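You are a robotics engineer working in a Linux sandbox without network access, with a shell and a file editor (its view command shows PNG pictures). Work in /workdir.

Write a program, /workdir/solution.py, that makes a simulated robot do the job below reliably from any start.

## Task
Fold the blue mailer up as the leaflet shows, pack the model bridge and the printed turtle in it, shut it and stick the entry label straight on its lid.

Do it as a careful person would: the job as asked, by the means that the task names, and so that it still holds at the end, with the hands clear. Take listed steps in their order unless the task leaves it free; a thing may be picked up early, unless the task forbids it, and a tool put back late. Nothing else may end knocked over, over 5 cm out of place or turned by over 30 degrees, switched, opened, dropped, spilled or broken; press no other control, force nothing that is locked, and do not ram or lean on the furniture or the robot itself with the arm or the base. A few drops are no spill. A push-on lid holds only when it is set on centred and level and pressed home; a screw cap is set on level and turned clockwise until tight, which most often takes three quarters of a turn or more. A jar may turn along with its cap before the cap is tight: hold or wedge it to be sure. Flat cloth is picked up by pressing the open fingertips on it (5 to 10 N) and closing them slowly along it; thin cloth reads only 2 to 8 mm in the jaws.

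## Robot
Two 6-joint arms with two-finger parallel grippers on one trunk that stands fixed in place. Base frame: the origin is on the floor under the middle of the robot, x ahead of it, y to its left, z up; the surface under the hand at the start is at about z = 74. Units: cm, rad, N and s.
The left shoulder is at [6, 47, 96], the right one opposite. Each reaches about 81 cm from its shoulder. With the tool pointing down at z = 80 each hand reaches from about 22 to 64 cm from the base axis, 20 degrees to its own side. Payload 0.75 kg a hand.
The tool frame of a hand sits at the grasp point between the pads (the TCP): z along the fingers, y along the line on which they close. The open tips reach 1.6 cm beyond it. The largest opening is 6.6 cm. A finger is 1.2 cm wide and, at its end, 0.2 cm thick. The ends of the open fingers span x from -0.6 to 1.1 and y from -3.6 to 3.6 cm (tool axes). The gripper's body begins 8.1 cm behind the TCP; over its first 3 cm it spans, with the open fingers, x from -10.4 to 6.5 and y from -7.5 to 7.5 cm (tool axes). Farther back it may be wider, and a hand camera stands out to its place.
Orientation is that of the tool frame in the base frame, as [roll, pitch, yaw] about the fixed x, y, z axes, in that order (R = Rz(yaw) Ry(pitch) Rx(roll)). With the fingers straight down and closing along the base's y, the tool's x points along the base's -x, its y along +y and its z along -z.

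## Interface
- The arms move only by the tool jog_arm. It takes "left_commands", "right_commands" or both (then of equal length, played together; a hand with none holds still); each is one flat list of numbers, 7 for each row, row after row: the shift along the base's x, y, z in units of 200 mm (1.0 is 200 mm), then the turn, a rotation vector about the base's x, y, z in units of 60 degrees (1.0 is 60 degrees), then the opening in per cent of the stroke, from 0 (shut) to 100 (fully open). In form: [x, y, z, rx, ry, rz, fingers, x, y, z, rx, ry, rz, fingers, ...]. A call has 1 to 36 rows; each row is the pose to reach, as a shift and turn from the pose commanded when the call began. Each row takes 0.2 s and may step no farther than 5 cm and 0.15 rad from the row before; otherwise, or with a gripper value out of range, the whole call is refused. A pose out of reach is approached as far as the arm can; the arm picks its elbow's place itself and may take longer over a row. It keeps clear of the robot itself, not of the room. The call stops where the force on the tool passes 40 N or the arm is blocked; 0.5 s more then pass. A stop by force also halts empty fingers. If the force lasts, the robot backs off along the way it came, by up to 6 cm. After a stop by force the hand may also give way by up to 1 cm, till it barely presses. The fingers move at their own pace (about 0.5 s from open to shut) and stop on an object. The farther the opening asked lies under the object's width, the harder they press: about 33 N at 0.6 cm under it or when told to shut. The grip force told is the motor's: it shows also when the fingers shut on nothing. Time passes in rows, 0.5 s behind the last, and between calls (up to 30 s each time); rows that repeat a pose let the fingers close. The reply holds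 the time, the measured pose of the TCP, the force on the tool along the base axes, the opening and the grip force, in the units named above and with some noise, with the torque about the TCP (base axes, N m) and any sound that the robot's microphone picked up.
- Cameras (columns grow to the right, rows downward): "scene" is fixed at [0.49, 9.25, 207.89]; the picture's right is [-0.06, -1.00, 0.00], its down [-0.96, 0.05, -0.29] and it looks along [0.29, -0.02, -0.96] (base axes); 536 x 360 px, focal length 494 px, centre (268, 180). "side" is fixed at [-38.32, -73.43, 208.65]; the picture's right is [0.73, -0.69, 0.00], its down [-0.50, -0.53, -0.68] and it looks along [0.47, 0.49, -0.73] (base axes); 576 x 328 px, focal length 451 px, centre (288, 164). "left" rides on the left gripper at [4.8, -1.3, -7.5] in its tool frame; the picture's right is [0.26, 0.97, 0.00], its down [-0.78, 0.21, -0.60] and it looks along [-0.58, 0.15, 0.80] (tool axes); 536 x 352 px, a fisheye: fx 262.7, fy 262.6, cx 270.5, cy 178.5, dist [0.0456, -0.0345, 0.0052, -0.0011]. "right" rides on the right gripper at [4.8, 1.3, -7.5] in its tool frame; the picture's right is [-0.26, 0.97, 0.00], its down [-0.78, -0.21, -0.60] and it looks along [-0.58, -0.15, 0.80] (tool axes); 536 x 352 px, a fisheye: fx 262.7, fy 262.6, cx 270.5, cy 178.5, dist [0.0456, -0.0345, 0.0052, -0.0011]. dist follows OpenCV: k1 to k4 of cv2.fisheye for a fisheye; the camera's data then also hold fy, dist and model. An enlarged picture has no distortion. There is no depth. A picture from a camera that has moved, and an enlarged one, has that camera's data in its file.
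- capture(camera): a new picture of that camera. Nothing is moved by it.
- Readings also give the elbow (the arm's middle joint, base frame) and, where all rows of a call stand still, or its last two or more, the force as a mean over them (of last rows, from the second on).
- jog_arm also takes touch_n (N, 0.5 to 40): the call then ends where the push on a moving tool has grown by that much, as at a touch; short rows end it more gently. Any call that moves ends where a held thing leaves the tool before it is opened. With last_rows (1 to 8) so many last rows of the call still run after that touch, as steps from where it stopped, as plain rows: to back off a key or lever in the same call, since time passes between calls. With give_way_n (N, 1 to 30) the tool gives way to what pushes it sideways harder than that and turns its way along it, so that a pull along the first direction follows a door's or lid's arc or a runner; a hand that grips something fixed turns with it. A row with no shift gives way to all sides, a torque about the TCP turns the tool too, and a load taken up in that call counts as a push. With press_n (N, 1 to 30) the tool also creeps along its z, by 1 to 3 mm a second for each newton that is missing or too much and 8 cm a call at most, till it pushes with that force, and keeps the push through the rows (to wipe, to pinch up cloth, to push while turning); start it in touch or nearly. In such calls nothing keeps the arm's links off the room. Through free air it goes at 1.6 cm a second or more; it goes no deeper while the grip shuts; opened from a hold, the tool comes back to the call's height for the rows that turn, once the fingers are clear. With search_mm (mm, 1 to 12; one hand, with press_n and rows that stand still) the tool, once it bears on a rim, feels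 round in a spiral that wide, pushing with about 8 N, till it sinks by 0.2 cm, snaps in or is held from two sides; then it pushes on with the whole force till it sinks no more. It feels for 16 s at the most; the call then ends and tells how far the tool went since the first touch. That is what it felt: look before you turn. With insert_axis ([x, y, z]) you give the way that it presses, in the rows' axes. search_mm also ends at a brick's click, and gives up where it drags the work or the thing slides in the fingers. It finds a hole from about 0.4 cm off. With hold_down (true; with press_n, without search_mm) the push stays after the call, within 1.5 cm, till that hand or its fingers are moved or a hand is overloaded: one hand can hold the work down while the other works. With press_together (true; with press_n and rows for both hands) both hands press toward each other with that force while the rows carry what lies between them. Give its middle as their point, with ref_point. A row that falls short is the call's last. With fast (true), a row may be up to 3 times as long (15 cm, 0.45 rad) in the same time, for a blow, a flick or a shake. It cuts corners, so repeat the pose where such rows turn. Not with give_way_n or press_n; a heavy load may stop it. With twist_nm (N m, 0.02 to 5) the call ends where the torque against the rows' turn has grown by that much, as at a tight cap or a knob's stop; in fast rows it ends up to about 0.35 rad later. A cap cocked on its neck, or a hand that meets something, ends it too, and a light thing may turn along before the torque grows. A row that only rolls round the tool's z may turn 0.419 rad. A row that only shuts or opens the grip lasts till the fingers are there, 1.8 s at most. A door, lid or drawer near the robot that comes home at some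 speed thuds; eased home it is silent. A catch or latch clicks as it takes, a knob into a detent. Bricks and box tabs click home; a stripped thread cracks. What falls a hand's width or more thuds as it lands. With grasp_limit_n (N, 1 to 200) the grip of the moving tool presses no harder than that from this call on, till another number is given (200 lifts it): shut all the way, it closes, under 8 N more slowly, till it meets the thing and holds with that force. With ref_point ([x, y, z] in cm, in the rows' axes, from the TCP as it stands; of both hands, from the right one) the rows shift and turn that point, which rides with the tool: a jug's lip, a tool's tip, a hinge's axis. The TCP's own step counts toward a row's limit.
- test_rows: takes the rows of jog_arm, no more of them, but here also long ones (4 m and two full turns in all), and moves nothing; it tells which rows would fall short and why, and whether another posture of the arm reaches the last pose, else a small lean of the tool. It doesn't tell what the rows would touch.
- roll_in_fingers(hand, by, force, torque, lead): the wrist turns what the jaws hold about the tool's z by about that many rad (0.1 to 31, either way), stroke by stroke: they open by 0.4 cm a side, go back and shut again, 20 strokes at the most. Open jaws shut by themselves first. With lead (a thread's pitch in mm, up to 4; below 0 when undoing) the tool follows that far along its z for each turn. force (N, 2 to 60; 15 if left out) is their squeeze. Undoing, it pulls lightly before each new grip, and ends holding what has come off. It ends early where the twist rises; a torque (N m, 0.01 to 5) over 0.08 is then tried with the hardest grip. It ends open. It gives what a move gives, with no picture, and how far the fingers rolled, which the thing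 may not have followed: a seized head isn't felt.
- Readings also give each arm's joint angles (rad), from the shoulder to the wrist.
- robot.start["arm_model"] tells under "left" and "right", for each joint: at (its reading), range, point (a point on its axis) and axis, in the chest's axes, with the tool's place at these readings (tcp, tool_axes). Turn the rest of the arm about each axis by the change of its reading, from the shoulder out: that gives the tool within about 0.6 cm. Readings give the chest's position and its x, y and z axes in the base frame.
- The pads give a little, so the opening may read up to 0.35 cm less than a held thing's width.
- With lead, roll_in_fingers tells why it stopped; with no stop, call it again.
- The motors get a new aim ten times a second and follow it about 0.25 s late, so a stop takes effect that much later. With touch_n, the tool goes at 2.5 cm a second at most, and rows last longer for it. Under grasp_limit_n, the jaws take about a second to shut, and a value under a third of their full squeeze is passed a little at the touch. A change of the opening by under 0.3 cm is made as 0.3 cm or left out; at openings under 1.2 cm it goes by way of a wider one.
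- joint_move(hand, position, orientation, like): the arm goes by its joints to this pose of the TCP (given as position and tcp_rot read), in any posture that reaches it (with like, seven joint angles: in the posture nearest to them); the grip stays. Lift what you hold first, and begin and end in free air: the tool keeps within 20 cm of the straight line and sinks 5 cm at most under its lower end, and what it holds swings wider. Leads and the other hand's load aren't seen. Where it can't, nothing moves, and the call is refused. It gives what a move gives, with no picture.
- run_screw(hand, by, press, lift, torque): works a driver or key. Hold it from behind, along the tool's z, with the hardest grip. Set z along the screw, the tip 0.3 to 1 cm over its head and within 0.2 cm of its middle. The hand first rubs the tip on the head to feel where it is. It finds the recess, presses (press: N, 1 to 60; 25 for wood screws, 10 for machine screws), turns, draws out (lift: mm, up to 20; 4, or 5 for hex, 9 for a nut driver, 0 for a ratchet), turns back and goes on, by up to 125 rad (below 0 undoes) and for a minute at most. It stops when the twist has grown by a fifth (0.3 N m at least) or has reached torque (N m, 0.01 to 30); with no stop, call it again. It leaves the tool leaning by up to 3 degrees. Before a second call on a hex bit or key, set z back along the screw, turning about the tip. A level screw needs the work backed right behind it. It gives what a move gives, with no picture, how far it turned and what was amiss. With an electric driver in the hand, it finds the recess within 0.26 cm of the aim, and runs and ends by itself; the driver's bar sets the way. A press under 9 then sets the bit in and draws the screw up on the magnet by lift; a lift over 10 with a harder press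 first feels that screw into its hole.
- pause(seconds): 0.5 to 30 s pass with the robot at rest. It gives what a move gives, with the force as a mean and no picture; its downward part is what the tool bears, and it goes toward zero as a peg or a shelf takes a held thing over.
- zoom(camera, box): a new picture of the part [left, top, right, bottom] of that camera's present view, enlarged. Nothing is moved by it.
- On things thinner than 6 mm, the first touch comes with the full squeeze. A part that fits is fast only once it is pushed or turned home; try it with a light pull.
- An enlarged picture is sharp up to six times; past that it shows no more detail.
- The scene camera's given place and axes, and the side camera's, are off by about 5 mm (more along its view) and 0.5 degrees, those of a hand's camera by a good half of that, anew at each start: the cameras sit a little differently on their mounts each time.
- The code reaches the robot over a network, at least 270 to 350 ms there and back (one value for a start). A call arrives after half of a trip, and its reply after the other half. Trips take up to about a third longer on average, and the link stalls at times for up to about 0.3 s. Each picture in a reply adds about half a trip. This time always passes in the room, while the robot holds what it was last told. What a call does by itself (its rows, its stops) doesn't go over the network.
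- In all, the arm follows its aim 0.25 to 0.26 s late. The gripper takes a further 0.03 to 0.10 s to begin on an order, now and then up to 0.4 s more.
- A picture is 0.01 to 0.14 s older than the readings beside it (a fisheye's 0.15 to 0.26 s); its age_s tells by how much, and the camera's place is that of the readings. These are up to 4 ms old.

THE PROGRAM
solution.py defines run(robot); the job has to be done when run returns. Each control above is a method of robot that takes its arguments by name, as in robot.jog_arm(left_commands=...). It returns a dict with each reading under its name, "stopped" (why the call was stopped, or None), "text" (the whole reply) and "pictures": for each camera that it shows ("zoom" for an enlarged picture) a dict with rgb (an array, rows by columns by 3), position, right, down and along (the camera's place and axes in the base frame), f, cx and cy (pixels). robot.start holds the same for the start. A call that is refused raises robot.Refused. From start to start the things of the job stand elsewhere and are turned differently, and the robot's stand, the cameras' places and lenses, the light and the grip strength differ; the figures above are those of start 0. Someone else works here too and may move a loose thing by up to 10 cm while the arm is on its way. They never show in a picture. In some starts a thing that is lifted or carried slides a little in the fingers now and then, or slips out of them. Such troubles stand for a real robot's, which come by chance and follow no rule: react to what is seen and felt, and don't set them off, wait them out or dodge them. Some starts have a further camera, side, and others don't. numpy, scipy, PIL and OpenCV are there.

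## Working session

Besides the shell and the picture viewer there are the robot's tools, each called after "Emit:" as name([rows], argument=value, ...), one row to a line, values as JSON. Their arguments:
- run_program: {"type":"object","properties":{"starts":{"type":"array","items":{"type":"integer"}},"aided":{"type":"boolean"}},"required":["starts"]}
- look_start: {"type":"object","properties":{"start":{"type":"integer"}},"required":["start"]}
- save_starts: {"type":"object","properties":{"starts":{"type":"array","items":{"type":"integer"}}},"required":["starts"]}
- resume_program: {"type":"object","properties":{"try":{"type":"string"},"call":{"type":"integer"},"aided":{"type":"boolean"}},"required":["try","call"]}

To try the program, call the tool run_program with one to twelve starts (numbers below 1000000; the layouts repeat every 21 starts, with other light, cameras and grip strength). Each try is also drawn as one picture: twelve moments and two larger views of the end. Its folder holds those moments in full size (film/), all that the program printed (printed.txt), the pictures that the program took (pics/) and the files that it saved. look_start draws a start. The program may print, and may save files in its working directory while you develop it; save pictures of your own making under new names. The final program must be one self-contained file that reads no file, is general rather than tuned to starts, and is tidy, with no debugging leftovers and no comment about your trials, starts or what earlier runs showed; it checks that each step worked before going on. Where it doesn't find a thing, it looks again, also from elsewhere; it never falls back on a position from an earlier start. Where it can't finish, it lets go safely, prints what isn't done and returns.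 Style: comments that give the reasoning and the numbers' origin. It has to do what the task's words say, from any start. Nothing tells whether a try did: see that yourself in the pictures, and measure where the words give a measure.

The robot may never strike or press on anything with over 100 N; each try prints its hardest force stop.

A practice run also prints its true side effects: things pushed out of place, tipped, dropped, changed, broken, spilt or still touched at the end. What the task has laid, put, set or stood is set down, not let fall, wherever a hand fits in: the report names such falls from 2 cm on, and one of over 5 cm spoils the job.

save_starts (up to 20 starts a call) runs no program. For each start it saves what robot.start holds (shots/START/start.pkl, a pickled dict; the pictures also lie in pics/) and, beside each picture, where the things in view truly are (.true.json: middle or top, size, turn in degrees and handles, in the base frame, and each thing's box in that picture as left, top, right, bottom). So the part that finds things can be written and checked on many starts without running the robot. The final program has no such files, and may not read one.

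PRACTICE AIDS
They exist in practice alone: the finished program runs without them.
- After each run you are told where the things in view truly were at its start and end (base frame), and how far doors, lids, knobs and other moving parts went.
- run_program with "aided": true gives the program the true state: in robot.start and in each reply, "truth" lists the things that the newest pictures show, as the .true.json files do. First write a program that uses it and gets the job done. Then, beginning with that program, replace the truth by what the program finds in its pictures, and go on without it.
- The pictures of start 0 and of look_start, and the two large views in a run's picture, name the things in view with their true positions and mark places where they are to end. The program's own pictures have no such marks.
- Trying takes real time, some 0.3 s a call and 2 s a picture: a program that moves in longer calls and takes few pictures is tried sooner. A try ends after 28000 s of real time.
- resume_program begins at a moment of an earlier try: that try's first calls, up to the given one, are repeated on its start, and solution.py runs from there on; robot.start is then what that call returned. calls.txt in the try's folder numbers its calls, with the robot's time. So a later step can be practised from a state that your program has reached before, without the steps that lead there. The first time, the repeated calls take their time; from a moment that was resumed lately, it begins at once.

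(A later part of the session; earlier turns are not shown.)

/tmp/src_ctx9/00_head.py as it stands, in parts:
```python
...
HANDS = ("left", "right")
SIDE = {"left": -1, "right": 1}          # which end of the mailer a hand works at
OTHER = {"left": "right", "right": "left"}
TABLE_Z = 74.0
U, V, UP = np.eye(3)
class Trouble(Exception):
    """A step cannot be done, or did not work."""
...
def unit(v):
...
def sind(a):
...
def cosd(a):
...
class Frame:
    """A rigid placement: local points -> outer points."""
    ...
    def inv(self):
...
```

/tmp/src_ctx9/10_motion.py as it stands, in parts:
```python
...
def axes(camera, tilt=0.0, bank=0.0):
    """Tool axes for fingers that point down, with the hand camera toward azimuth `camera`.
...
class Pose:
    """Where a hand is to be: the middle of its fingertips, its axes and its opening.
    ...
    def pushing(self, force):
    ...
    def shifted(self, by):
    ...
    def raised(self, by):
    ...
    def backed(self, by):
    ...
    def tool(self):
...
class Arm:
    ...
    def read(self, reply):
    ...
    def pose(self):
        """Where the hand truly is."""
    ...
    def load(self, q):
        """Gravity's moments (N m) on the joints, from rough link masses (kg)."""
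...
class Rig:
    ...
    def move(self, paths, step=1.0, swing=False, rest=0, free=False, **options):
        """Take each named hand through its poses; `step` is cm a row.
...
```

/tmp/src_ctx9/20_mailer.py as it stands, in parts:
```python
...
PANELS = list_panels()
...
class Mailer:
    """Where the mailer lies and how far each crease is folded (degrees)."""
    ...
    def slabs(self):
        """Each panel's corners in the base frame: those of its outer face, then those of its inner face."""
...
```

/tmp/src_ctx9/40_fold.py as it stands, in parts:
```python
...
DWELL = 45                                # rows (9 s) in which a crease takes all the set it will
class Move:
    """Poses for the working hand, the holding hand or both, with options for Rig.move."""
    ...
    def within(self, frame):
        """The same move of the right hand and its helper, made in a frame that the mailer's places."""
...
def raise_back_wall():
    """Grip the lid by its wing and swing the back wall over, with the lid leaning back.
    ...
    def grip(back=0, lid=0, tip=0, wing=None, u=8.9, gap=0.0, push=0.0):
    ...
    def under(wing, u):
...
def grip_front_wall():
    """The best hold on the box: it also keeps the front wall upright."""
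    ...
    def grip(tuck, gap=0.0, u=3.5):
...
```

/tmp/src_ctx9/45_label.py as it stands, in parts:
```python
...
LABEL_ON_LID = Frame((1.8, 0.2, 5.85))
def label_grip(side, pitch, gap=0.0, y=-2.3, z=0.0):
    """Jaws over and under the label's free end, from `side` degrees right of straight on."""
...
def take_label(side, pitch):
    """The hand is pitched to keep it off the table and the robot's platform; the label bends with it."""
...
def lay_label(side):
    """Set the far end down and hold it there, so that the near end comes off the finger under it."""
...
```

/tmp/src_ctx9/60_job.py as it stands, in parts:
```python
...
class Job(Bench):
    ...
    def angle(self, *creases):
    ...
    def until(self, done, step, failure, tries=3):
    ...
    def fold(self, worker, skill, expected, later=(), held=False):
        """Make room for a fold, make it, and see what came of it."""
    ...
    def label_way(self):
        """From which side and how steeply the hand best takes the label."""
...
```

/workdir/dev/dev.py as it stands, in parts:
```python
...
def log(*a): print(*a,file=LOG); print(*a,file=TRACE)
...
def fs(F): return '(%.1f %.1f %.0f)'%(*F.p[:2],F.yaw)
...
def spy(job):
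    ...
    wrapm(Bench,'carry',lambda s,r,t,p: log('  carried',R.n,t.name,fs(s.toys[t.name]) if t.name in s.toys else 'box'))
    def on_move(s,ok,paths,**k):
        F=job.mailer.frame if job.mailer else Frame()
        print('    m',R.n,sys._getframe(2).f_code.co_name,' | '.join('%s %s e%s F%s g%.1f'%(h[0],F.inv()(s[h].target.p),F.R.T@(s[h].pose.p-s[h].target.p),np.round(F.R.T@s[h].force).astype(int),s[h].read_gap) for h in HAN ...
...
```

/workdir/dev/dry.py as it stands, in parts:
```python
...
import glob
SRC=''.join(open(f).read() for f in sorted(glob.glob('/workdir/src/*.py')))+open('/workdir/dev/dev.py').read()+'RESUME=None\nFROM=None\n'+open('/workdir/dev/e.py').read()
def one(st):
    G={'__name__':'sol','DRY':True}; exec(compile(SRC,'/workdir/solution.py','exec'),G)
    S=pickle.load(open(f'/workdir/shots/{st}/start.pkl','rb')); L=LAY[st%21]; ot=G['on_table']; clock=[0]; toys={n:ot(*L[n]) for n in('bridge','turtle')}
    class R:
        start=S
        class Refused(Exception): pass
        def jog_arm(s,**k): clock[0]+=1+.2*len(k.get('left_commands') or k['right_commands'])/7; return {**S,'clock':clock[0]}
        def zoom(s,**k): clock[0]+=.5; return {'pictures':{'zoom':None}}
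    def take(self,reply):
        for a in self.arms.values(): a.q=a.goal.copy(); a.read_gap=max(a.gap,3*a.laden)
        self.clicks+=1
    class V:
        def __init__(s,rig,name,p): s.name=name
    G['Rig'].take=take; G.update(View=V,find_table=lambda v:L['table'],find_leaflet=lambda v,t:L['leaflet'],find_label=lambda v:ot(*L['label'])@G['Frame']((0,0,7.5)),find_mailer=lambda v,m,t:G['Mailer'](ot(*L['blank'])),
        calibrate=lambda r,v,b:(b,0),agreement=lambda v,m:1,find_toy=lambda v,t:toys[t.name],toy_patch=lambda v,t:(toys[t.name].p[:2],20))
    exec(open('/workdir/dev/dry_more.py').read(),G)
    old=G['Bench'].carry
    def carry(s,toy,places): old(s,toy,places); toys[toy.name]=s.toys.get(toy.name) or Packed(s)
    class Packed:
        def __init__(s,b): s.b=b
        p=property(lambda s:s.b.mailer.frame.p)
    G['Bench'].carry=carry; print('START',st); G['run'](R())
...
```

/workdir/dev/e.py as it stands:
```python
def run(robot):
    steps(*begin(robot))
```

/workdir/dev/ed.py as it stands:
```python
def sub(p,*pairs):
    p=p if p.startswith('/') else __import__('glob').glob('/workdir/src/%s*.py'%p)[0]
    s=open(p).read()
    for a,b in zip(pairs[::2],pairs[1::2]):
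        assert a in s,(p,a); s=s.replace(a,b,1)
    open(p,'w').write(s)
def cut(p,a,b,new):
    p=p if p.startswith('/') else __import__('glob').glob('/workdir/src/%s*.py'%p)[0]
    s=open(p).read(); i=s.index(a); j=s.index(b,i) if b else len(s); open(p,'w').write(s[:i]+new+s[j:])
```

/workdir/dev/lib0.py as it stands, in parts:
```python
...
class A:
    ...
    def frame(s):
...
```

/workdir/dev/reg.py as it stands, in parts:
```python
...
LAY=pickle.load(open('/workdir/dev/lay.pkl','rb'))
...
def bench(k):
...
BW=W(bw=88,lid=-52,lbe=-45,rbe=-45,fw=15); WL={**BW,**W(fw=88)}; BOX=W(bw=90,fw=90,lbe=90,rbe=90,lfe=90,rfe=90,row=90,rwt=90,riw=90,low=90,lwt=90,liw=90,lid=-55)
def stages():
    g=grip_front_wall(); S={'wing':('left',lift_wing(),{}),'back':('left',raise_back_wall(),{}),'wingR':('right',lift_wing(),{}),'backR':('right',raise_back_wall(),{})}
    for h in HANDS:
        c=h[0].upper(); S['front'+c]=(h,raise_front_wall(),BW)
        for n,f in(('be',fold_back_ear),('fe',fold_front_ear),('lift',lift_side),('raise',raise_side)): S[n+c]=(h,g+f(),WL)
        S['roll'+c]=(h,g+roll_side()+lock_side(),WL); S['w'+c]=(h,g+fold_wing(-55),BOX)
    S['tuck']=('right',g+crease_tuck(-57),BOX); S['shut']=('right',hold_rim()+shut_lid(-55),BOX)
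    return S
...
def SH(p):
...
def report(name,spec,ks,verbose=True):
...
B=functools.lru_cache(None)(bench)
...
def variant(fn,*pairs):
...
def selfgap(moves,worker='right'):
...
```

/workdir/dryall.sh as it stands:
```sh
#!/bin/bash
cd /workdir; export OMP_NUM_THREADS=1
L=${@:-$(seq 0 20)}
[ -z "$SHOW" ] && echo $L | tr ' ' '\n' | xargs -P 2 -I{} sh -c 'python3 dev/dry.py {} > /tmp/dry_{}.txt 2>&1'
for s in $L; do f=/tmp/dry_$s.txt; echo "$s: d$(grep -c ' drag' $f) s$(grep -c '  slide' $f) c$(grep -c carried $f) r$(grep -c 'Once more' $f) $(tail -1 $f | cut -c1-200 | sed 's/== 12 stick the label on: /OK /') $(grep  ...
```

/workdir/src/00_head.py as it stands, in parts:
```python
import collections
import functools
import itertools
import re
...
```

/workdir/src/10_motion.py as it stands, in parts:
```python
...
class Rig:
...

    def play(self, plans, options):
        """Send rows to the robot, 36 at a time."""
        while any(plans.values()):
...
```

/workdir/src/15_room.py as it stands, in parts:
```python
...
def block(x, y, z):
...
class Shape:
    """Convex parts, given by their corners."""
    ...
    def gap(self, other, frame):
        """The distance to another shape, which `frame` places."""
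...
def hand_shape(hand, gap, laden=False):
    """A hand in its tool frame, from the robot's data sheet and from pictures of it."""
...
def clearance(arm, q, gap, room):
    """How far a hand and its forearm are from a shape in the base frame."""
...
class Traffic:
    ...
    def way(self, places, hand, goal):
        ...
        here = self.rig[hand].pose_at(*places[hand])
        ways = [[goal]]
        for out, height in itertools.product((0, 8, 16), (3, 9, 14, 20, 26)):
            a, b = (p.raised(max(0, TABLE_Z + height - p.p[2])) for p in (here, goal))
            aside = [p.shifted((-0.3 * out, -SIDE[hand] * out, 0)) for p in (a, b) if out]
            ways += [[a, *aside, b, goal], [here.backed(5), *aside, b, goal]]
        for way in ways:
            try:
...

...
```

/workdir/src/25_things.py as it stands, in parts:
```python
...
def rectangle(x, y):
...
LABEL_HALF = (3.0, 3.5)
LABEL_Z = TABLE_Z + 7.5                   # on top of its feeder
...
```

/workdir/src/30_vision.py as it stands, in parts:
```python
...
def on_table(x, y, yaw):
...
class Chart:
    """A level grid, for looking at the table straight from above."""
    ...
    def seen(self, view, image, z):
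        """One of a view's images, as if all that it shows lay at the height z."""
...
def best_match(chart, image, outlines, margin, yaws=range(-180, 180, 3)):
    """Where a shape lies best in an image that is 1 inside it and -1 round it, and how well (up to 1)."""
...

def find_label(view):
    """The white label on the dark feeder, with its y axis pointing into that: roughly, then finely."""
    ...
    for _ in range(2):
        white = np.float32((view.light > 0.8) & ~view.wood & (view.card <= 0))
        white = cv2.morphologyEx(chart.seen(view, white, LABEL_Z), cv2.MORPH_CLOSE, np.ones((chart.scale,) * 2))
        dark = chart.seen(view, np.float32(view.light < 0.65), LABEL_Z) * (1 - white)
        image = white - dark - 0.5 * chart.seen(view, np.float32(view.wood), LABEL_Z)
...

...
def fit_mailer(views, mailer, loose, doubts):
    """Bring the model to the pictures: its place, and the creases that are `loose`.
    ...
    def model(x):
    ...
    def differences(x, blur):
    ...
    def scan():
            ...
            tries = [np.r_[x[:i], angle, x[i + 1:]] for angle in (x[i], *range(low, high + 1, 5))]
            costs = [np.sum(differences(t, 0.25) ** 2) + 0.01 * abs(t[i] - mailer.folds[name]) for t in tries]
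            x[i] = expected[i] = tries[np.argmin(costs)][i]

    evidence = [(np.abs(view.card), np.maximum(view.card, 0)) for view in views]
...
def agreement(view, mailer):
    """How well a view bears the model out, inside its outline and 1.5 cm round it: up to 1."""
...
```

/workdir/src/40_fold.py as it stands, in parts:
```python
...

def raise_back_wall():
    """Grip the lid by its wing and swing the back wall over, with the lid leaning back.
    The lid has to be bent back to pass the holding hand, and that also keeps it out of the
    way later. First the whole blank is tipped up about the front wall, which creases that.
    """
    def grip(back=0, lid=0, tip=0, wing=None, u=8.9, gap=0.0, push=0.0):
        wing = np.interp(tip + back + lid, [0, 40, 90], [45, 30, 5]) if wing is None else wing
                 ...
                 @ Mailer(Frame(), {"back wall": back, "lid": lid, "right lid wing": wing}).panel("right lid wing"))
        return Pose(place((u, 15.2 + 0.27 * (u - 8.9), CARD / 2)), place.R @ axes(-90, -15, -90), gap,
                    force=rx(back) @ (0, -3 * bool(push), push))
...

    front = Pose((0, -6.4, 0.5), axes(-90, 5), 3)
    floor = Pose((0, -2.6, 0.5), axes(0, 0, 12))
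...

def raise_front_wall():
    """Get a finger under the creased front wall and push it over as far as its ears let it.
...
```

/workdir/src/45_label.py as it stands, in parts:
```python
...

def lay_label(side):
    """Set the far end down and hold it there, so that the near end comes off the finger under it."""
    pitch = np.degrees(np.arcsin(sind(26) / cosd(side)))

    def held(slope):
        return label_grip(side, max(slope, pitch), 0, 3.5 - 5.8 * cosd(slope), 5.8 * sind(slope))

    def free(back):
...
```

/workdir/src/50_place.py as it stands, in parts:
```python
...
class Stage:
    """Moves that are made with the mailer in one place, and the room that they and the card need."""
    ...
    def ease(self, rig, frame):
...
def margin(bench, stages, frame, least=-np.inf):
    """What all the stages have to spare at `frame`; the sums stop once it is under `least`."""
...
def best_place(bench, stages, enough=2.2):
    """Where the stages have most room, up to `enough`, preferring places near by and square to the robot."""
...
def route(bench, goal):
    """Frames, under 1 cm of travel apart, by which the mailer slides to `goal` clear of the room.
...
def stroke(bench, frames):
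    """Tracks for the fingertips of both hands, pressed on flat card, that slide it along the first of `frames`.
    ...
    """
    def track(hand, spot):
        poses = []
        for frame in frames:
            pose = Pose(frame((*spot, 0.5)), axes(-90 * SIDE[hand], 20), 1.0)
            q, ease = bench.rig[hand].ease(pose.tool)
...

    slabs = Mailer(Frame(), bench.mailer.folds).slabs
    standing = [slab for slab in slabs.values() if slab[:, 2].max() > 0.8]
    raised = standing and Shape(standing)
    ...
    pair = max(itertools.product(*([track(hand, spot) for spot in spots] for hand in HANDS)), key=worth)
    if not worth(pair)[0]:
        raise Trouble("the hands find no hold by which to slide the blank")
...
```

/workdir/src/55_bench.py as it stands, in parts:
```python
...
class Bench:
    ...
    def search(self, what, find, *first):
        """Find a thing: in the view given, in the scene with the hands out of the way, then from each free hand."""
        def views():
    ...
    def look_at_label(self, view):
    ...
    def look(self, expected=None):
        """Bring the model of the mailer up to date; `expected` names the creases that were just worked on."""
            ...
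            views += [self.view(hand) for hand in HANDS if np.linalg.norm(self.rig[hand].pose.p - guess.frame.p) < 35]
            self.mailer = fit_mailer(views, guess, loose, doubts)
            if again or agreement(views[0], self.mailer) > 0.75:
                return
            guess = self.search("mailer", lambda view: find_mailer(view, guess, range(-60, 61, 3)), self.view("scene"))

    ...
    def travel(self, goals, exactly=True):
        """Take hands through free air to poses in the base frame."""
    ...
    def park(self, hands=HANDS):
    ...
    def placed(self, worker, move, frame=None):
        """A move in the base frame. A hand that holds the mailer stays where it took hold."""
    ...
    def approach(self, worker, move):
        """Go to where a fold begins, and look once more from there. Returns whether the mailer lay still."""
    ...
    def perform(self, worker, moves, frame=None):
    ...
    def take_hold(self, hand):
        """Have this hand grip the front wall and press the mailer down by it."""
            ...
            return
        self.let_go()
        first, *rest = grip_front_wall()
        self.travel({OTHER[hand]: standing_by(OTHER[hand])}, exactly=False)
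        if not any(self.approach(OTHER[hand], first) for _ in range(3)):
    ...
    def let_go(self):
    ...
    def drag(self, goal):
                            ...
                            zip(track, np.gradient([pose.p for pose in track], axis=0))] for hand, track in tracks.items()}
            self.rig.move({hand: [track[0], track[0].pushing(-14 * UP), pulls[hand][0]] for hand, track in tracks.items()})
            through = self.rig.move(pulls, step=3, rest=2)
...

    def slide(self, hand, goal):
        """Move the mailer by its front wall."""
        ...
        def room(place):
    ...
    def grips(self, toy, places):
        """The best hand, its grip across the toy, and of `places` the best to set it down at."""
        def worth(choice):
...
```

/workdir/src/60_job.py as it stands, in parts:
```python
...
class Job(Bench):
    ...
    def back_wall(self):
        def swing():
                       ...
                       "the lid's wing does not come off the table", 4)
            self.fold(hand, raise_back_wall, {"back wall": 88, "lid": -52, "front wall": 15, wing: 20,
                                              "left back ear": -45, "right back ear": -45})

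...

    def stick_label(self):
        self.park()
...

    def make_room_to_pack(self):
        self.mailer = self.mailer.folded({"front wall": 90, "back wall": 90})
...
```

```bash
cd /workdir && python3 - <<'EOF'
import pickle,numpy as np
L=pickle.load(open('dev/lay.pkl','rb'))
for k in range(21):
    f=L[k]['leaflet']
    if len(f)==6: L[k]['leaflet']=np.r_[f,f[:4]-[0,0,9]]
pickle.dump(L,open('dev/lay.pkl','wb'))
EOF
cat > /tmp/t.py <<'EOF'
import sys; sys.argv=sys.argv[:1]; __name__='x'
exec(open('/workdir/dev/reg.py').read())
for t in(-15,-10):
  for fr in ('axes(90, 8)','axes(70, 8)'):
    f=variant('raise_back_wall','axes(-90, -15, -90)','axes(-90, %d, -90)'%t,'0.27 *','%.2f *'%(-np.tan(np.radians(t))),'axes(-90, 5)',fr)
    print(t,fr,selfgap(f()))
    for h in HANDS: report(h,(h,f(),{}),[5,3,9])
EOF
OMP_NUM_THREADS=1 python3 /tmp/t.py
```

```text
-15 axes(90, 8) hh1.8@8.6 tab1.2@2.0
   left 5 (31 8 -80) 0.3 Hcmd0.3@6.1 Hplat0.5@6.0 Wleaf0.6@1.0 Hj10.8@1.0 Hreach1.8@5.0 Wcmd2.0@8.6
   left 3 (31 4 -90) 0.4 Hcmd0.5@6.1 Wleaf0.6@1.4 Hplat0.6@6.0 Hj11.8@1.0
   left 9 (31 2 -80) 0.3 Hcmd0.3@6.1 Hplat0.5@6.0 Wcmd1.8@8.6 Wplat2.1@8.6
   right 5 (30 24 -105) -1.1 Wcmd-2.0@8.5 Wj1-1.1@1.4 Wfeed-0.9@0.0 Wj3-0.8@10.0 Hcmd-0.3@6.1 Hplat-0.3@6.0
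   right 3 (31 3 -90) 0.5 Hcmd0.5@6.1 Hplat0.6@6.0 Wfeed0.8@10.1 Wleaf1.0@1.0 Wj11.5@2.0 Wlabel1.8@8.6
   right 9 (31 -2 -90) 0.5 Hcmd0.5@6.1 Hplat0.6@6.0 Wj12.1@2.0
-15 axes(70, 8) hh1.8@8.6 tab1.2@2.0
   left 5 (31 8 -80) 0.3 Hcmd0.3@6.1 Hplat0.5@6.0 Wleaf0.6@1.0 Hj11.2@1.0 Wcmd2.0@8.6 Wplat2.1@8.6
   left 3 (31 4 -90) 0.4 Hcmd0.5@6.1 Wleaf0.6@1.4 Hplat0.6@6.0 Hj12.2@6.0
   left 9 (31 2 -80) 0.3 Hcmd0.3@6.1 Hplat0.5@6.0 Wcmd1.8@8.6 Wplat2.1@8.6
   right 5 (30 24 -105) -1.1 Wcmd-2.0@8.5 Wj1-1.1@1.4 Wfeed-0.9@0.0 Wj3-0.8@10.0 Hcmd-0.3@6.1 Hplat-0.3@6.0
   right 3 (31 3 -90) 0.5 Hcmd0.5@6.1 Hplat0.6@6.0 Wfeed0.8@10.1 Wleaf1.0@1.0 Wj11.5@2.0 Wlabel1.8@8.6
   right 9 (31 -2 -90) 0.5 Hcmd0.5@6.1 Hplat0.6@6.0 Wj12.1@2.0
-10 axes(90, 8) hh2.0@8.6 tab1.4@2.0
   left 5 (32 6 -80) 0.8 Wleaf0.8@1.0 Hcmd1.1@3.0 Hplat1.3@6.0 Hj11.3@1.0 Wplat1.4@8.6 Wcmd1.4@8.6
   left 3 (31 3 -90) 0.5 Hcmd0.5@6.1 Hplat0.6@6.0 Wleaf0.7@1.4
   left 9 (31 0 -85) 0.3 Wleaf0.1@1.4 Hcmd0.3@6.1 Hplat0.6@6.0 Wcmd2.0@8.6 Wplat2.1@8.6
   right 5 (31 24 -105) -1.3 Wcmd-1.5@8.5 Wj3-1.3@7.5 Wj1-0.7@1.4 Wfeed-0.7@1.0 Wsing-0.2@3.7 Wplat0.2@8.6
   right 3 (31 4 -90) 0.4 Hcmd0.5@6.1 Hplat0.6@6.0 Wfeed1.0@12.0 Wlabel1.4@12.0 Wj11.8@2.0
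   right 9 (32 -6 -85) 0.6 Hcmd0.8@3.0 Hj10.8@1.0 Wfeed1.2@0.0 Hplat1.4@6.0 Wlabel1.5@12.0 Hreach1.9@5.0
-10 axes(70, 8) hh2.0@8.6 tab1.4@2.0
   left 5 (32 8 -80) 0.9 Hcmd0.8@3.0 Wleaf0.9@2.0 Hj11.0@1.0 Hplat1.3@6.0 Wplat1.4@8.6 Wcmd1.5@8.6
   left 3 (31 3 -90) 0.5 Hcmd0.5@6.1 Hplat0.6@6.0 Wleaf0.7@1.4
   left 9 (31 0 -85) 0.3 Wleaf0.1@1.4 Hcmd0.3@6.1 Hplat0.6@6.0 Wcmd2.0@8.6 Wplat2.1@8.6
   right 5 (31 24 -105) -1.3 Wcmd-1.5@8.5 Wj3-1.3@7.5 Wj1-0.7@1.4 Wfeed-0.7@1.0 Wsing-0.2@3.7 Wplat0.2@8.6
   right 3 (31 4 -90) 0.4 Hcmd0.5@6.1 Hplat0.6@6.0 Wfeed1.0@12.0 Wlabel1.4@12.0 Wj11.8@2.0
   right 9 (32 -6 -85) 0.6 Hcmd0.8@3.0 Hj11.2@6.0 Wfeed1.2@0.0 Hplat1.4@6.0 Wlabel1.5@12.0 Wleaf2.0@2.0
```

```bash
cd /workdir && cat > /tmp/t.py <<'EOF'
import sys; sys.argv=sys.argv[:1]; __name__='x'
exec(open('/workdir/dev/reg.py').read())
for t in(-12,):
  for fr in ('axes(70, 8)',):
   for sh in (1.5,3):
    f=variant('raise_back_wall','axes(-90, -15, -90)','axes(-90, %d, -90)'%t,'0.27 *','%.2f *'%(-np.tan(np.radians(t))),'axes(-90, 5)',fr)
    ms=f(); ms=ms[:5]+[m.within(Frame(sh*V)) for m in ms[5:]]
    print(t,fr,sh,selfgap(ms))
    for h in HANDS: report(h,(h,ms,{}),[5,3,9])
EOF
OMP_NUM_THREADS=1 python3 /tmp/t.py; cat runs/070_start12/log.txt | head -60
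```

```text
-12 axes(70, 8) 1.5 hh2.0@8.6 tab1.3@2.0
   left 5 (31 6 -80) 0.9 Hcmd0.9@3.0 Wleaf1.1@1.0 Hplat1.7@6.0 Hj11.8@6.0 Wj52.2@7.4 Wcmd2.2@8.6
   left 3 (31 3 -85) 1.1 Hcmd1.1@3.0 Hplat1.8@6.0
   left 9 (30 2 -85) 1.0 Wleaf0.7@1.4 Hcmd0.8@6.1 Hplat0.9@6.0
   right 5 (30 24 -105) -1.0 Wj3-1.0@7.5 Wcmd-0.9@8.5 Wfeed-0.6@0.0 Wj1-0.6@1.4 Wsing-0.3@3.7 Hcmd0.8@6.1
   right 3 (30 4 -90) 1.2 Hcmd1.0@6.1 Hplat1.0@6.0 Wfeed1.2@9.1 Wlabel1.7@12.0 Wj11.9@2.0
   right 9 (30 0 -90) 1.0 Hcmd0.9@6.1 Hplat1.0@6.0
-12 axes(70, 8) 3 hh2.0@8.6 tab1.3@2.0
   left 5 (31 6 -80) 0.9 Hcmd0.9@3.0 Wleaf1.1@1.0 Hj11.4@6.0
   left 3 (31 3 -85) 1.1 Hcmd1.1@3.0
   left 9 (30 -3 -80) 1.3 Hcmd1.3@3.0 Wleaf1.3@1.4 Wcmd2.1@8.6
   right 5 (28 22 -100) -1.0 Wj3-1.0@8.6 Wfeed-1.0@1.0 Wj1-0.6@1.4 Wcmd0.3@8.6 Hcmd0.4@6.1 Hplat0.4@6.0
   right 3 (29 10 -95) 1.5 Hcmd1.3@6.1 Hplat1.3@6.0 Wj11.8@1.4 Wfeed2.2@12.0
   right 9 (29 4 -95) 1.2 Hcmd1.2@3.0 Hplat1.3@6.0
== 0 find everything: call 42, 81 s sim, 68 real, 7 cpu
  drag 53 (36.0 -1.5 -90) got (36.8 -0.1 -94)
  L 66 (36.8 -0.2 -94) a0.98 e(0.1 0.1 -0) llw=21/21
  carried 83 bridge (48.0 52.0 180)
  drag 93 (39.0 1.5 -75) got (38.5 1.2 -80)
  L 116 (38.2 1.3 -78) a0.99 e(0.0 0.1 1) fw=16/15 bw=91/91 lid=-53/-54 lbe=-46/-45 llw=19/18 rbe=-46/-44
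== 1 fold the back wall up: call 116, 261 s sim, 292 real, 25 cpu
  drag 127 (43.0 0.0 -90) got (42.1 0.3 -86)
  L 140 (42.1 0.1 -86) a0.99 e(0.1 -0.1 1) fw=87/88 lfe=-6/-12 rfe=-11/-12
== 2 fold the front wall up: call 140, 316 s sim, 358 real, 35 cpu
  slide 155 (42.0 -12.0 -90) got (42.1 -11.5 -90)
  L 166 (42.1 -11.5 -90) a0.99 e(0.0 -0.0 0) rbe=91/90
  L 176 (42.2 -11.4 -90) a0.99 e(-0.1 0.1 1) rfe=88/86
  L 187 (42.2 -11.5 -89) a0.99 e(0.0 0.1 1) riw=25/8*
  l 192 (42.2 -11.4 -90) a0.99 e(-0.1 0.1 1) riw=24/8*
  L 197 (42.2 -11.5 -90) a0.99 e(-0.0 0.1 1) row=42
  slide 203 (41.0 0.0 -90) got (40.4 -0.2 -92)
  !! 210 stopped in row 21 (right hand): the held thing left the tool; the commanded pose is now the measured one
  !! 215 heard: click
  L 220 (40.4 -0.4 -92) a0.99 e(0.1 0.0 1) bw=89/89 row=91/90 rwt=100/84* riw=88/95
== 3 fold and lock the right side wall: call 220, 490 s sim, 652 real, 60 cpu
  L 239 (40.3 -0.0 -93) a0.99 e(-0.0 0.1 0) lbe=96/94
  L 249 (40.3 0.0 -93) a0.99 e(-0.1 0.0 1) lfe=89/86
  L 260 (40.3 0.0 -93) a0.99 e(-0.1 0.1 0) liw=25/22
  L 270 (40.3 0.0 -93) a0.99 e(-0.1 0.1 0) low=42
  !! 281 heard: click
  L 286 (40.6 0.0 -93) a0.99 e(0.0 0.1 0) bw=90/90 low=90/90 lwt=99/94 liw=88/85
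== 4 fold and lock the left side wall: call 286, 632 s sim, 893 real, 76 cpu
  slide 301 (37.0 6.0 -90) got (37.8 5.6 -91)
== 5 bring the box within reach: call 302, 660 s sim, 932 real, 79 cpu
  carried 319 turtle box
== 6 pack the turtle: call 321, 710 s sim, 973 real, 82 cpu
  carried 335 bridge box
== 7 pack the bridge: call 337, 745 s sim, 1007 real, 84 cpu
  L 358 (38.1 5.3 -89) a0.97 e(-0.1 -0.0 1) lid=-58 llw=89/88
== 8 fold the lid's left wing: call 358, 788 s sim, 1087 real, 88 cpu
  slide 374 (38.0 -15.0 -100) got (38.6 -14.6 -99)
  L 385 (38.6 -14.6 -98) a0.97 e(0.1 0.1 1) lid=-55 tf=55/56
== 9 crease the tuck flap: call 385, 849 s sim, 1194 real, 93 cpu
  L 396 (38.6 -14.6 -98) a0.98 e(0.0 0.1 1) lid=-59 rlw=89/90
== 10 fold the lid's right wing: call 396, 879 s sim, 1257 real, 95 cpu
  slide 403 (39.0 -4.5 -90) got (38.3 -4.8 -93)
  slide 410 (39.0 -4.5 -90) got (39.0 -4.4 -90)
  P 435 Once more: the right hand finds no free way to [ 45. -15.  99.].
FAIL 11 shut the lid 441 Trouble('the right hand finds no free way to [ 45. -15.  99.]') way:496 < legs:507 < legs:514 < travel:1532 < views:1450 < search:1453 < look:1507 < f:1934 < until:1734 < lid:1850
```

```bash
cd /workdir && cat > /tmp/e1.py <<'EOF'
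exec(open('/workdir/dev/ed.py').read())
sub('00','import collections\n','import collections\nimport copy\n')
# back wall
sub('40','def raise_back_wall():','def raise_back_wall(start=20):',
'''    way later. First the whole blank is tipped up about the front wall, which creases that.
''','''    way later. First the whole blank is tipped up about the front wall, which creases that.
    `start` is how far the wing stands off the table.
''',
'15.2 + 0.27 * (u - 8.9)','15.2 + 0.21 * (u - 8.9)','axes(-90, -15, -90)','axes(-90, -12, -90)')
cut('40','    front = Pose((0, -6.4, 0.5)','def raise_front_wall','''    front = Pose((0, -6.4, 0.5), axes(70, 6), 3)
    floor = Pose((0, -2.6, 0.5), axes(0, 0, 12))
    low = max(start - 22, 4)
    tipping = [Move(under(low, 14.2).raised(2.5), front.raised(2)),
               Move([under(low, 14.2), under(low + 2, 11.0), under(max(low, 28), 10.6), under(46, 10.6), under(46, 8.9)],
                    [front, front.pushing(-25 * UP)], step=0.7),
               Move(grip(), step=0.4, rest=3, grasp_limit_n=200),
               Move([grip(tip=a) for a in range(5, 51, 5)], front.pushing(-32 * UP), step=1.5),
               Move([grip(tip=a) for a in range(45, 19, -5)], step=2)]
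    swinging = [Move([grip(20, tip=10), grip(25)], [front.shifted((0, -1.5, 4)), floor.raised(4)], swing=True),
                Move(hold=[floor, floor.pushing(-28 * UP)], step=0.7),
                Move([grip(a, push=3) for a in range(40, 81, 10)] + [grip(80, -a, push=12) for a in range(15, 91, 15)]),
                Move([grip(a, lid, push=f) for a, lid, f in ((85, -70, 9), (95, -55, 9), (110, -55, 9), (125, -65, 10),
                                                             (140, -80, 14), (152, -92, 22), (165, -102, 24))], rest=DWELL),
                Move([grip(140, -80), grip(120, -68), grip(106, -60), grip(106, -60, wing=20)]),
                Move(grip(106, -60, wing=20, gap=6)),
                Move(grip(106, -60, wing=20, u=15, gap=6)),
                Move(hold=floor.raised(3))]
    # With its lid lifted the blank needs less room behind, and is drawn away from the robot's platform.
    return tipping + [move.within(Frame(1.5 * V)) for move in swinging]


''')
sub('60','self.fold(hand, raise_back_wall, {"back wall": 88, "lid": -52, "front wall": 15, wing: 20,\n                                              "left back ear": -45, "right back ear": -45})',
 'self.fold(hand, lambda: raise_back_wall(self.angle(wing)),\n                      {"back wall": 88, "lid": -52, "front wall": 15, wing: 20, "left back ear": -45, "right back ear": -45})')
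# haul
sub('10','''    def play(self''','''    def haul(self, goals):
        """Bring hands that press on a thing the last of their way, by a pull that grows until they slide."""
        for share in np.arange(0.15, 0.75, 0.07):
            misses = {hand: (goal.p - self[hand].pose.p) * (1, 1, 0) for hand, goal in goals.items()}
            pulls = {hand: unit(miss) * (np.linalg.norm(miss) > 0.3) for hand, miss in misses.items()}
            if not np.any([*pulls.values()]):
                return
            self.move({hand: goal.pushing(goal.force - share * goal.force[2] * pulls[hand]) for hand, goal in goals.items()})

    def play(self''')
cut('55','''            self.rig.move({hand: [track[0], track[0].pushing(-14''','''    def slide''','''            self.rig.move({hand: [track[0], track[0].pushing(-14 * UP)] for hand, track in tracks.items()})
            misses = {hand: (self.rig[hand].pose.p - track[0].p) * (1, 1, 0) for hand, track in tracks.items()}
            through = self.rig.move(pulls, step=3, rest=2)
            last = len(tracks["left"]) == len(frames)
            if through and last:
                self.rig.haul({hand: track[-1].shifted(misses[hand]).pushing(-14 * UP) for hand, track in tracks.items()})
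            self.rig.move({hand: self.rig[hand].pose.raised(3) for hand in HANDS})
            self.mailer = Mailer(frames[len(tracks["left"]) - 1] if through else frame, self.mailer.folds)
            self.look()
            if last:
                return

''')
# ways
sub('15','''            ways += [[a, *aside, b, goal], [here.backed(5), *aside, b, goal]]
''','''            ways += [[first, *aside, *last, goal] for last in ([b], [goal.backed(5)], [b.shifted(beside), goal.shifted(beside)])
                     for first in (a, here.backed(5))]
''','''        ways = [[goal]]
''','''        ways, beside = [[goal]], np.array([-4, -3 * SIDE[hand], 0])
''')
# tracker
sub('30','''            costs = [np.sum(differences(t, 0.25) ** 2) + 0.01 * abs(t[i] - mailer.folds[name]) for t in tries]
''','''            costs = [np.sum(differences(t, 0.25) ** 2) + 0.01 * abs(t[i] - mailer.folds[name])
                     + 100 * max(0, TABLE_Z - 0.4 - model(t).slabs[name][:, 2].min()) for t in tries]
''')
sub('55','''            self.mailer = fit_mailer(views, guess, loose, doubts)
''','''            self.mailer = fit_mailer(views, guess, loose, doubts)
            if expected and agreement(views[0], self.mailer) < 0.94:      # the fold may have failed altogether
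                self.mailer = max(self.mailer, fit_mailer(views, before, loose, doubts), key=lambda fit: agreement(views[0], fit))
''')
# label
sub('30','''        white = np.float32((view.light > 0.8) & ~view.wood & (view.card <= 0))
        white = cv2.morphologyEx(chart.seen(view, white, LABEL_Z), cv2.MORPH_CLOSE, np.ones((chart.scale,) * 2))
''','''        white = label_paper(chart, view, LABEL_Z)
''','''def find_label(view):''','''def label_paper(chart, view, z):
    """What is white at the height z, with the print on it filled in."""
    white = np.float32((view.light > 0.8) & ~view.wood & (view.blue <= 0.12))
    return cv2.morphologyEx(chart.seen(view, white, z), cv2.MORPH_CLOSE, np.ones((chart.scale,) * 2))


def label_in(view, frame):
    """How the label lies in a frame in whose plane it is expected; the fingers may hide some of it."""
    chart, view = Chart((-7, -7), (7, 7), 13), copy.copy(view)
    view.eye = frame.inv() @ view.eye
    ground = chart.seen(view, np.float32(view.wood | (view.blue > 0.12)), 0)
    place, match = best_match(chart, label_paper(chart, view, 0) - ground, [rectangle(*LABEL_HALF)], 0.8, range(-40, 41))
    return Frame(place.p - TABLE_Z * UP, place.R) if match > 0.4 else None


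def find_label(view):''')
sub('45','''def lay_label(side):
    """Set the far end down and hold it there, so that the near end comes off the finger under it."""
    pitch = np.degrees(np.arcsin(sind(26) / cosd(side)))

    def held(slope):
        return label_grip(side, max(slope, pitch), 0, 3.5 - 5.8 * cosd(slope), 5.8 * sind(slope))
''','''def lay_label(side, slip=Frame()):
    """Set the far end down and hold it there, so that the near end comes off the finger under it.

    `slip` is how the label lies in the fingers, as against how it should.
    """
    pitch = np.degrees(np.arcsin(sind(26) / cosd(side)))

    def held(slope):
        return label_grip(side, max(slope, pitch), 0, 3.5 - 5.8 * cosd(slope), 5.8 * sind(slope)).placed(slip.inv())
''')
open(__import__('glob').glob('/workdir/src/45*')[0],'a').write('''
def rub_label():
    """Press the label down along its length, a fingertip on either half."""
    dabs = [Pose((0, y, 0.2), axes(-90, 0, -10), 3.2) for y in (1.2, -0.2, -1.6, -2.8, 2.8)]
    return [Move(dabs[0].raised(3)),
            Move([pose for dab in dabs for pose in (dab.raised(1), dab, dab.pushing(-9 * UP), dab.pushing(-9 * UP), dab.raised(1))]),
            Move(dabs[-1].raised(4))]

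''')
cut('60','    def stick_label','    def make_room','''    def label_on_lid(self):
        self.park()
        self.look()
        place = self.mailer.frame @ LABEL_ON_LID
        return label_in(self.view("scene", place.p, 18), place)

    def stick_label(self):
        def lay():
            self.look_at_label(self.view("scene", self.label.p, 30))
            side, pitch = self.label_way()
            first, *rest = take_label(side, pitch)
            self.travel({"right": first.work[0].placed(self.label)})
            self.perform("right", rest, self.label)
            if not any(self.approach("right", lay_label(side)[0].within(LABEL_ON_LID)) for _ in range(3)):
                raise Trouble("the mailer does not lie still")
            held = self.rig["right"].pose.tool @ label_grip(side, 0).tool.inv()
            slip = label_in(self.view("scene", held.p, 18), held)
            if not slip:
                raise Trouble("the label is not in the fingers")
            self.perform("right", lay_label(side, slip)[1:], self.mailer.frame @ LABEL_ON_LID)

        self.until(self.label_on_lid, lay, "the label is not on the lid")
        first, *rest = (move.within(LABEL_ON_LID @ self.label_on_lid()) for move in rub_label())
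        self.approach("right", first)
        self.perform("right", rest)
        stuck = self.label_on_lid()
        if not stuck or abs(stuck.yaw) > 6:
            raise Trouble("the label does not lie straight on the lid")

''')
sub('/workdir/dev/dry.py',"find_toy=lambda","label_in=lambda v,f:G['Frame']() if next(cnt) else None,find_toy=lambda","    class V:","    cnt=__import__('itertools').count()\n    class V:")
sub('/workdir/dev/dev.py',"    def on_move(","""    li=G['label_in']
    def li2(v,f): r=li(v,f); log('  label_in',R.n,r and fs(r)); return r
    G['label_in']=li2
    def on_move(""")
EOF
python3 /tmp/e1.py; ./dryall.sh 0 5 7 15
```

```text
0: d1 s0 c1 r3 FAIL 2 fold the front wall up 119 Trouble('the front wall does not stay up') front_wall:1838 : the hands find no hold by which to slide the blank.
5: d2 s0 c1 r3 FAIL 2 fold the front wall up 158 Trouble('the front wall does not stay up') front_wall:1838 : the hands find no hold by which to slide the blank.
7: d2 s0 c1 r3 FAIL 2 fold the front wall up 130 Trouble('the front wall does not stay up') front_wall:1838 : the hands find no hold by which to slide the blank.
15: d1 s0 c2 r3 FAIL 2 fold the front wall up 119 Trouble('the front wall does not stay up') front_wall:1838 : the hands find no hold by which to slide the blank.
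```

```bash
cd /workdir && for k in 0 5 7 15; do grep " L " /tmp/dry_$k.txt | tail -1 | cut -c1-60; done; cat > /tmp/t.py <<'EOF'
import sys; sys.argv=sys.argv[:1]; __name__='x'
exec(open('/workdir/dev/reg.py').read())
import re
for k in(0,5,7,15):
    l=[x for x in open(f'/tmp/dry_{k}.txt') if ' L ' in x][-1]; F=on_table(*map(float,re.search(r'\((.*?)\)',l)[1].split()))@Frame(1.5*V); b=B(k)
    slabs=Mailer(Frame(),BW).slabs; raised=Shape([s for s in slabs.values() if s[:,2].max()>.8])
    for h in HANDS:
      o=[]
      for n in PANELS:
        if slabs[n][:,2].max()<=.8 and 'top' not in n:
            spot=np.mean(PANELS[n][3],0); pose=Pose(F((*spot,.5)),axes(-90*SIDE[h],20),1.); q,e=b.rig[h].ease(pose.tool)
            o.append('u%.0f e%.1f r%s c%.1f'%(spot[0],e,np.array([clearance(b.rig[h],q,1,SH(p)) for p in b.room.parts]).clip(-9,9),raised.gap(hand_shape(h,1),F.inv()@pose.tool)))
      print(k,h,*o,sep=' | ')
EOF
OMP_NUM_THREADS=1 python3 /tmp/t.py
```

```text
  L 102 (37.0 3.0 -85) a1.00  fw=15 bw=88 lid=-52 lbe=-45 ll
  L 151 (30.0 6.0 -80) a1.00  fw=15 bw=88 lid=-52 lbe=-45 ll
  L 113 (31.0 9.0 -100) a1.00  fw=15 bw=88 lid=-52 lbe=-45 r
  L 112 (36.0 3.0 -90) a1.00  fw=15 bw=88 lid=-52 lbe=-45 ll
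0 | left | u0 e3.8 r[9. 9. 9. 9.] c-0.0 | u-12 e4.3 r[9. 9. 9. 9.] c0.8 | u-18 e4.0 r[9. 9. 9. 9.] c4.6 | u12 e0.1 r[9.  9.  5.4 5.6] c-0.0 | u18 e-4.5 r[8.4 9.  5.4 3.2] c1.4
0 | right | u0 e2.4 r[9.  9.  8.7 8.4] c0.4 | u-12 e-3.2 r[8.4 9.  9.  9. ] c0.4 | u-18 e-8.4 r[8.2 9.  9.  9. ] c0.9 | u12 e4.7 r[9.  9.  2.5 1.7] c1.2 | u18 e4.9 r[9.  9.  0.6 0.6] c4.5
5 | left | u0 e3.9 r[6.3 9.  7.6 9. ] c-0.1 | u-12 e2.6 r[4.2 9.  9.  9. ] c0.5 | u-18 e2.5 r[3.2 9.  9.  9. ] c4.0 | u12 e3.0 r[8.3 9.  2.4 4. ] c-0.1 | u18 e0.4 r[9.  9.  0.6 1.3] c1.8
5 | right | u0 e2.8 r[6.3 9.  6.1 8.1] c0.7 | u-12 e-2.3 r[3.6 9.  9.  9. ] c0.7 | u-18 e-7.7 r[0.8 9.  9.  9. ] c0.7 | u12 e4.5 r[8.3 9.  0.7 0.6] c1.3 | u18 e4.0 r[9.  9.  0.7 0.6] c4.3
7 | left | u0 e3.8 r[7.3 9.  9.  9. ] c0.7 | u-12 e3.5 r[9. 9. 9. 9.] c1.3 | u-18 e3.8 r[9. 9. 9. 9.] c4.3 | u12 e3.8 r[5.2 9.  9.  9. ] c0.7 | u18 e2.3 r[4.2 9.  6.2 7. ] c0.7
7 | right | u0 e1.8 r[7.3 9.  9.  9. ] c-0.1 | u-12 e-6.6 r[6.8 9.  9.  9. ] c-0.1 | u-18 e-12.7 r[5.5 9.  9.  9. ] c1.8 | u12 e4.3 r[5.2 9.  7.1 9. ] c0.5 | u18 e3.2 r[4.2 9.  1.9 4.3] c4.0
15 | left | u0 e4.0 r[9. 9. 9. 9.] c0.2 | u-12 e4.3 r[9. 9. 9. 9.] c1.0 | u-18 e4.1 r[9. 9. 9. 9.] c4.6 | u12 e0.6 r[9.  9.  5.4 5.1] c0.2 | u18 e-3.3 r[8.4 9.  3.4 2.1] c1.0
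15 | right | u0 e2.6 r[9.  9.  8.8 7.8] c0.2 | u-12 e-3.1 r[8.4 9.  9.  9. ] c0.2 | u-18 e-8.6 r[8.4 9.  9.  9. ] c1.0 | u12 e4.8 r[9.  9.  2.3 1.2] c1.0 | u18 e4.3 r[9.  9.  0.6 0.3] c4.6
```

```bash
cd /workdir && cat > /tmp/e1.py <<'EOF'
exec(open('/workdir/dev/ed.py').read())
sub('50','def track(hand, spot):','def track(hand, spot, tilt):','Pose(frame((*spot, 0.5)), axes(-90 * SIDE[hand], 20), 1.0)','Pose(frame(spot), axes(-90 * SIDE[hand], tilt), 1.0)')
cut('50','    slabs = Mailer(Frame(), bench.mailer.folds).slabs\n    standing','    if not worth(pair)','''    slabs = Mailer(Frame(), bench.mailer.folds).slabs.values()
    standing = [slab for slab in slabs if slab[:, 2].max() > 0.8]
    raised = standing and Shape(standing)
    spots = [spot for spot in block(range(-18, 19, 6), (-7.5, -2.5, 15, 22), [0.5]) for slab in slabs
             if slab[:, 2].max() <= 0.8 and np.all(np.abs(spot - slab.mean(0))[:2] < np.ptp(slab, axis=0)[:2] / 2 - 1)]
    tracks = [[max((track(hand, spot, tilt) for tilt in (20, -3)), key=len) for spot in spots] for hand in HANDS]
    pair = max(itertools.product(*tracks), key=worth)
''')
EOF
python3 /tmp/e1.py; time ./dryall.sh
```

```text
0: d2 s0 c1 r0 FAIL 2 fold the front wall up 109 ValueError('cannot convert float NaN to integer') plan:311 < move:354 < haul:376 < drag:1682 < bring:1661 < fold:1811 < front_wall:1840 
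1: d3 s4 c3 r0 == 12: call 471, 961 s sim, 45 real 
2: d2 s5 c4 r0 == 12: call 457, 958 s sim, 35 real 
3: d0 s0 c1 r4 FAIL 1 fold the back wall up 86 Trouble('the back wall does not stay up') back_wall:1836  the hands find no hold by which to slide the blank.
4: d3 s6 c3 r0 == 12: call 485, 992 s sim, 45 real 
5: d0 s0 c1 r15 FAIL 1 fold the back wall up 80 Trouble('the back wall does not stay up') back_wall:1836  the hands find no hold by which to slide the blank.
6: d0 s0 c2 r3 FAIL 1 fold the back wall up 87 Trouble('the back wall does not stay up') back_wall:1836  the hands find no hold by which to slide the blank.
7: d3 s4 c2 r3 FAIL 4 fold and lock the left side wall 315 Trouble('the left back ear does not stay in') side_wall:1862 : the right arm cannot take its hand to [36.  6. 77.].
8: d2 s6 c3 r0 == 12: call 456, 952 s sim, 32 real 
9: d0 s0 c2 r15 FAIL 1 fold the back wall up 100 Trouble('the back wall does not stay up') back_wall:1836  the hands find no hold by which to slide the blank.
10: d2 s7 c4 r0 == 12: call 479, 1018 s sim, 36 real 
11: d3 s3 c2 r3 FAIL 4 fold and lock the left side wall 294 Trouble('the left back ear does not stay in') side_wall:1862 : the right arm cannot take its hand to [36.  6. 77.].
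12: d3 s5 c3 r0 == 12: call 460, 947 s sim, 38 real 
13: d2 s4 c4 r0 == 12: call 452, 935 s sim, 34 real 
14: d3 s3 c0 r3 FAIL 4 fold and lock the left side wall 256 Trouble('the left back ear does not stay in') side_wall:1862 : the right arm cannot take its hand to [37.  6. 77.].
15: d2 s4 c2 r3 FAIL 4 fold and lock the left side wall 274 Trouble('the left back ear does not stay in') side_wall:1862 : the right arm cannot take its hand to [36.  6. 77.].
16: d2 s6 c4 r0 == 12: call 462, 956 s sim, 39 real 
17: d3 s5 c4 r0 == 12: call 472, 997 s sim, 37 real 
18: d2 s0 c1 r0 FAIL 1 fold the back wall up 80 ValueError('cannot convert float NaN to integer') plan:311 < move:354 < haul:376 < drag:1682 < bring:1661 < fold:1811 < swing:1831 < back_wall:1836 
19: d3 s6 c4 r0 == 12: call 476, 993 s sim, 40 real 
20: d1 s0 c0 r0 FAIL 1 fold the back wall up 47 ValueError('cannot convert float NaN to integer') plan:311 < move:354 < haul:376 < drag:1682 < bring:1661 < fold:1811 < swing:1828 < back_wall:1836 
real	6m26.270s
user	11m37.726s
sys	0m40.364s
```

```bash
cd /workdir && cat > /tmp/e1.py <<'EOF'
exec(open('/workdir/dev/ed.py').read())
sub('10','unit(miss) * (np.linalg.norm(miss) > 0.3)','unit(miss) if np.linalg.norm(miss) > 0.3 else 0 * miss')
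sub('55','''        self.let_go()
        first, *rest = grip_front_wall()
''','''        grips = [Stage(worker, grip_front_wall(), self.mailer.folds) for worker in (OTHER[hand], hand)]
        if margin(self, grips[:1], self.mailer.frame) < 0.2 < margin(self, grips[1:], self.mailer.frame):
            self.take_hold(OTHER[hand])               # it is out of this hand's reach and has to be handed over
            self.slide(OTHER[hand], best_place(self, grips))
        self.let_go()
        first, *rest = grip_front_wall()
''')
EOF
python3 /tmp/e1.py; cat /tmp/dry_3.txt | cut -c1-150; cat > /tmp/t.py <<'EOF'
import sys; sys.argv=sys.argv[:1]; __name__='x'
exec(open('/workdir/dev/reg.py').read())
for k in(3,5,6,9):
    b=B(k); b.mailer=Mailer(on_table(*LAY[k]['blank'])); g=best_place(b,[Stage('left',raise_back_wall(),{})]); fr=route(b,g); print(k,fs(g),len(fr),*map(fs,fr[::4]))
    while 1:
        try: t=stroke(b,fr)
        except Trouble: print('stuck',fs(fr[0])); break
        n=len(t['left']); print(n,[fr[0].inv()(t[h][0].p) for h in HANDS])
        if n==len(fr): break
        b.mailer=Mailer(fr[n-1]); fr=route(b,g)
EOF
OMP_NUM_THREADS=1 python3 /tmp/t.py
```

```text
START 3
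== 0: call 42, 80 s sim, 1 real
  carried 53 bridge (46.0 50.0 180)
  P 63 Once more: the hands find no hold by which to slide the blank.
  L 79 (28.2 7.3 -93) a1.00  rlw=24
  P 80 Once more: the hands find no hold by which to slide the blank.
  P 83 Once more: the hands find no hold by which to slide the blank.
  P 85 Once more: the hands find no hold by which to slide the blank.
FAIL 1 fold the back wall up 86 Trouble('the back wall does not stay up') back_wall:1836
3 (30 -2 -85) 21 (36 8 -142) (33 6 -132) (31 4 -122) (29 2 -110) (29 0 -97) (30 -2 -85)
20 [array([-18. ,  -2.5,   0.5]), array([ 6. , 15. ,  0.5])]
2 [array([-6. , 22. ,  0.5]), array([18. , -2.5,  0.5])]
5 (30 6 -80) 58 (38 15 102) (37 17 114) (35 18 126) (34 19 139) (34 19 153) (33 19 166) (32 19 179) (31 19 -168) (31 19 -154) (30 18 -141) (29 17 -128) (29 15 -116) (29 12 -105) (29 9 -94) (30 7 -83)
stuck (38 15 102)
6 (31 -6 -90) 11 (25 1 -90) (27 -2 -90) (30 -5 -90)
stuck (25 1 -90)
9 (30 -8 -80) 15 (30 -18 -100) (31 -16 -91) (31 -13 -84) (30 -9 -82)
8 [array([-18. ,  -2.5,   0.5]), array([ 6. , 22. ,  0.5])]
8 [array([-6. , -2.5,  0.5]), array([18. , -2.5,  0.5])]
```

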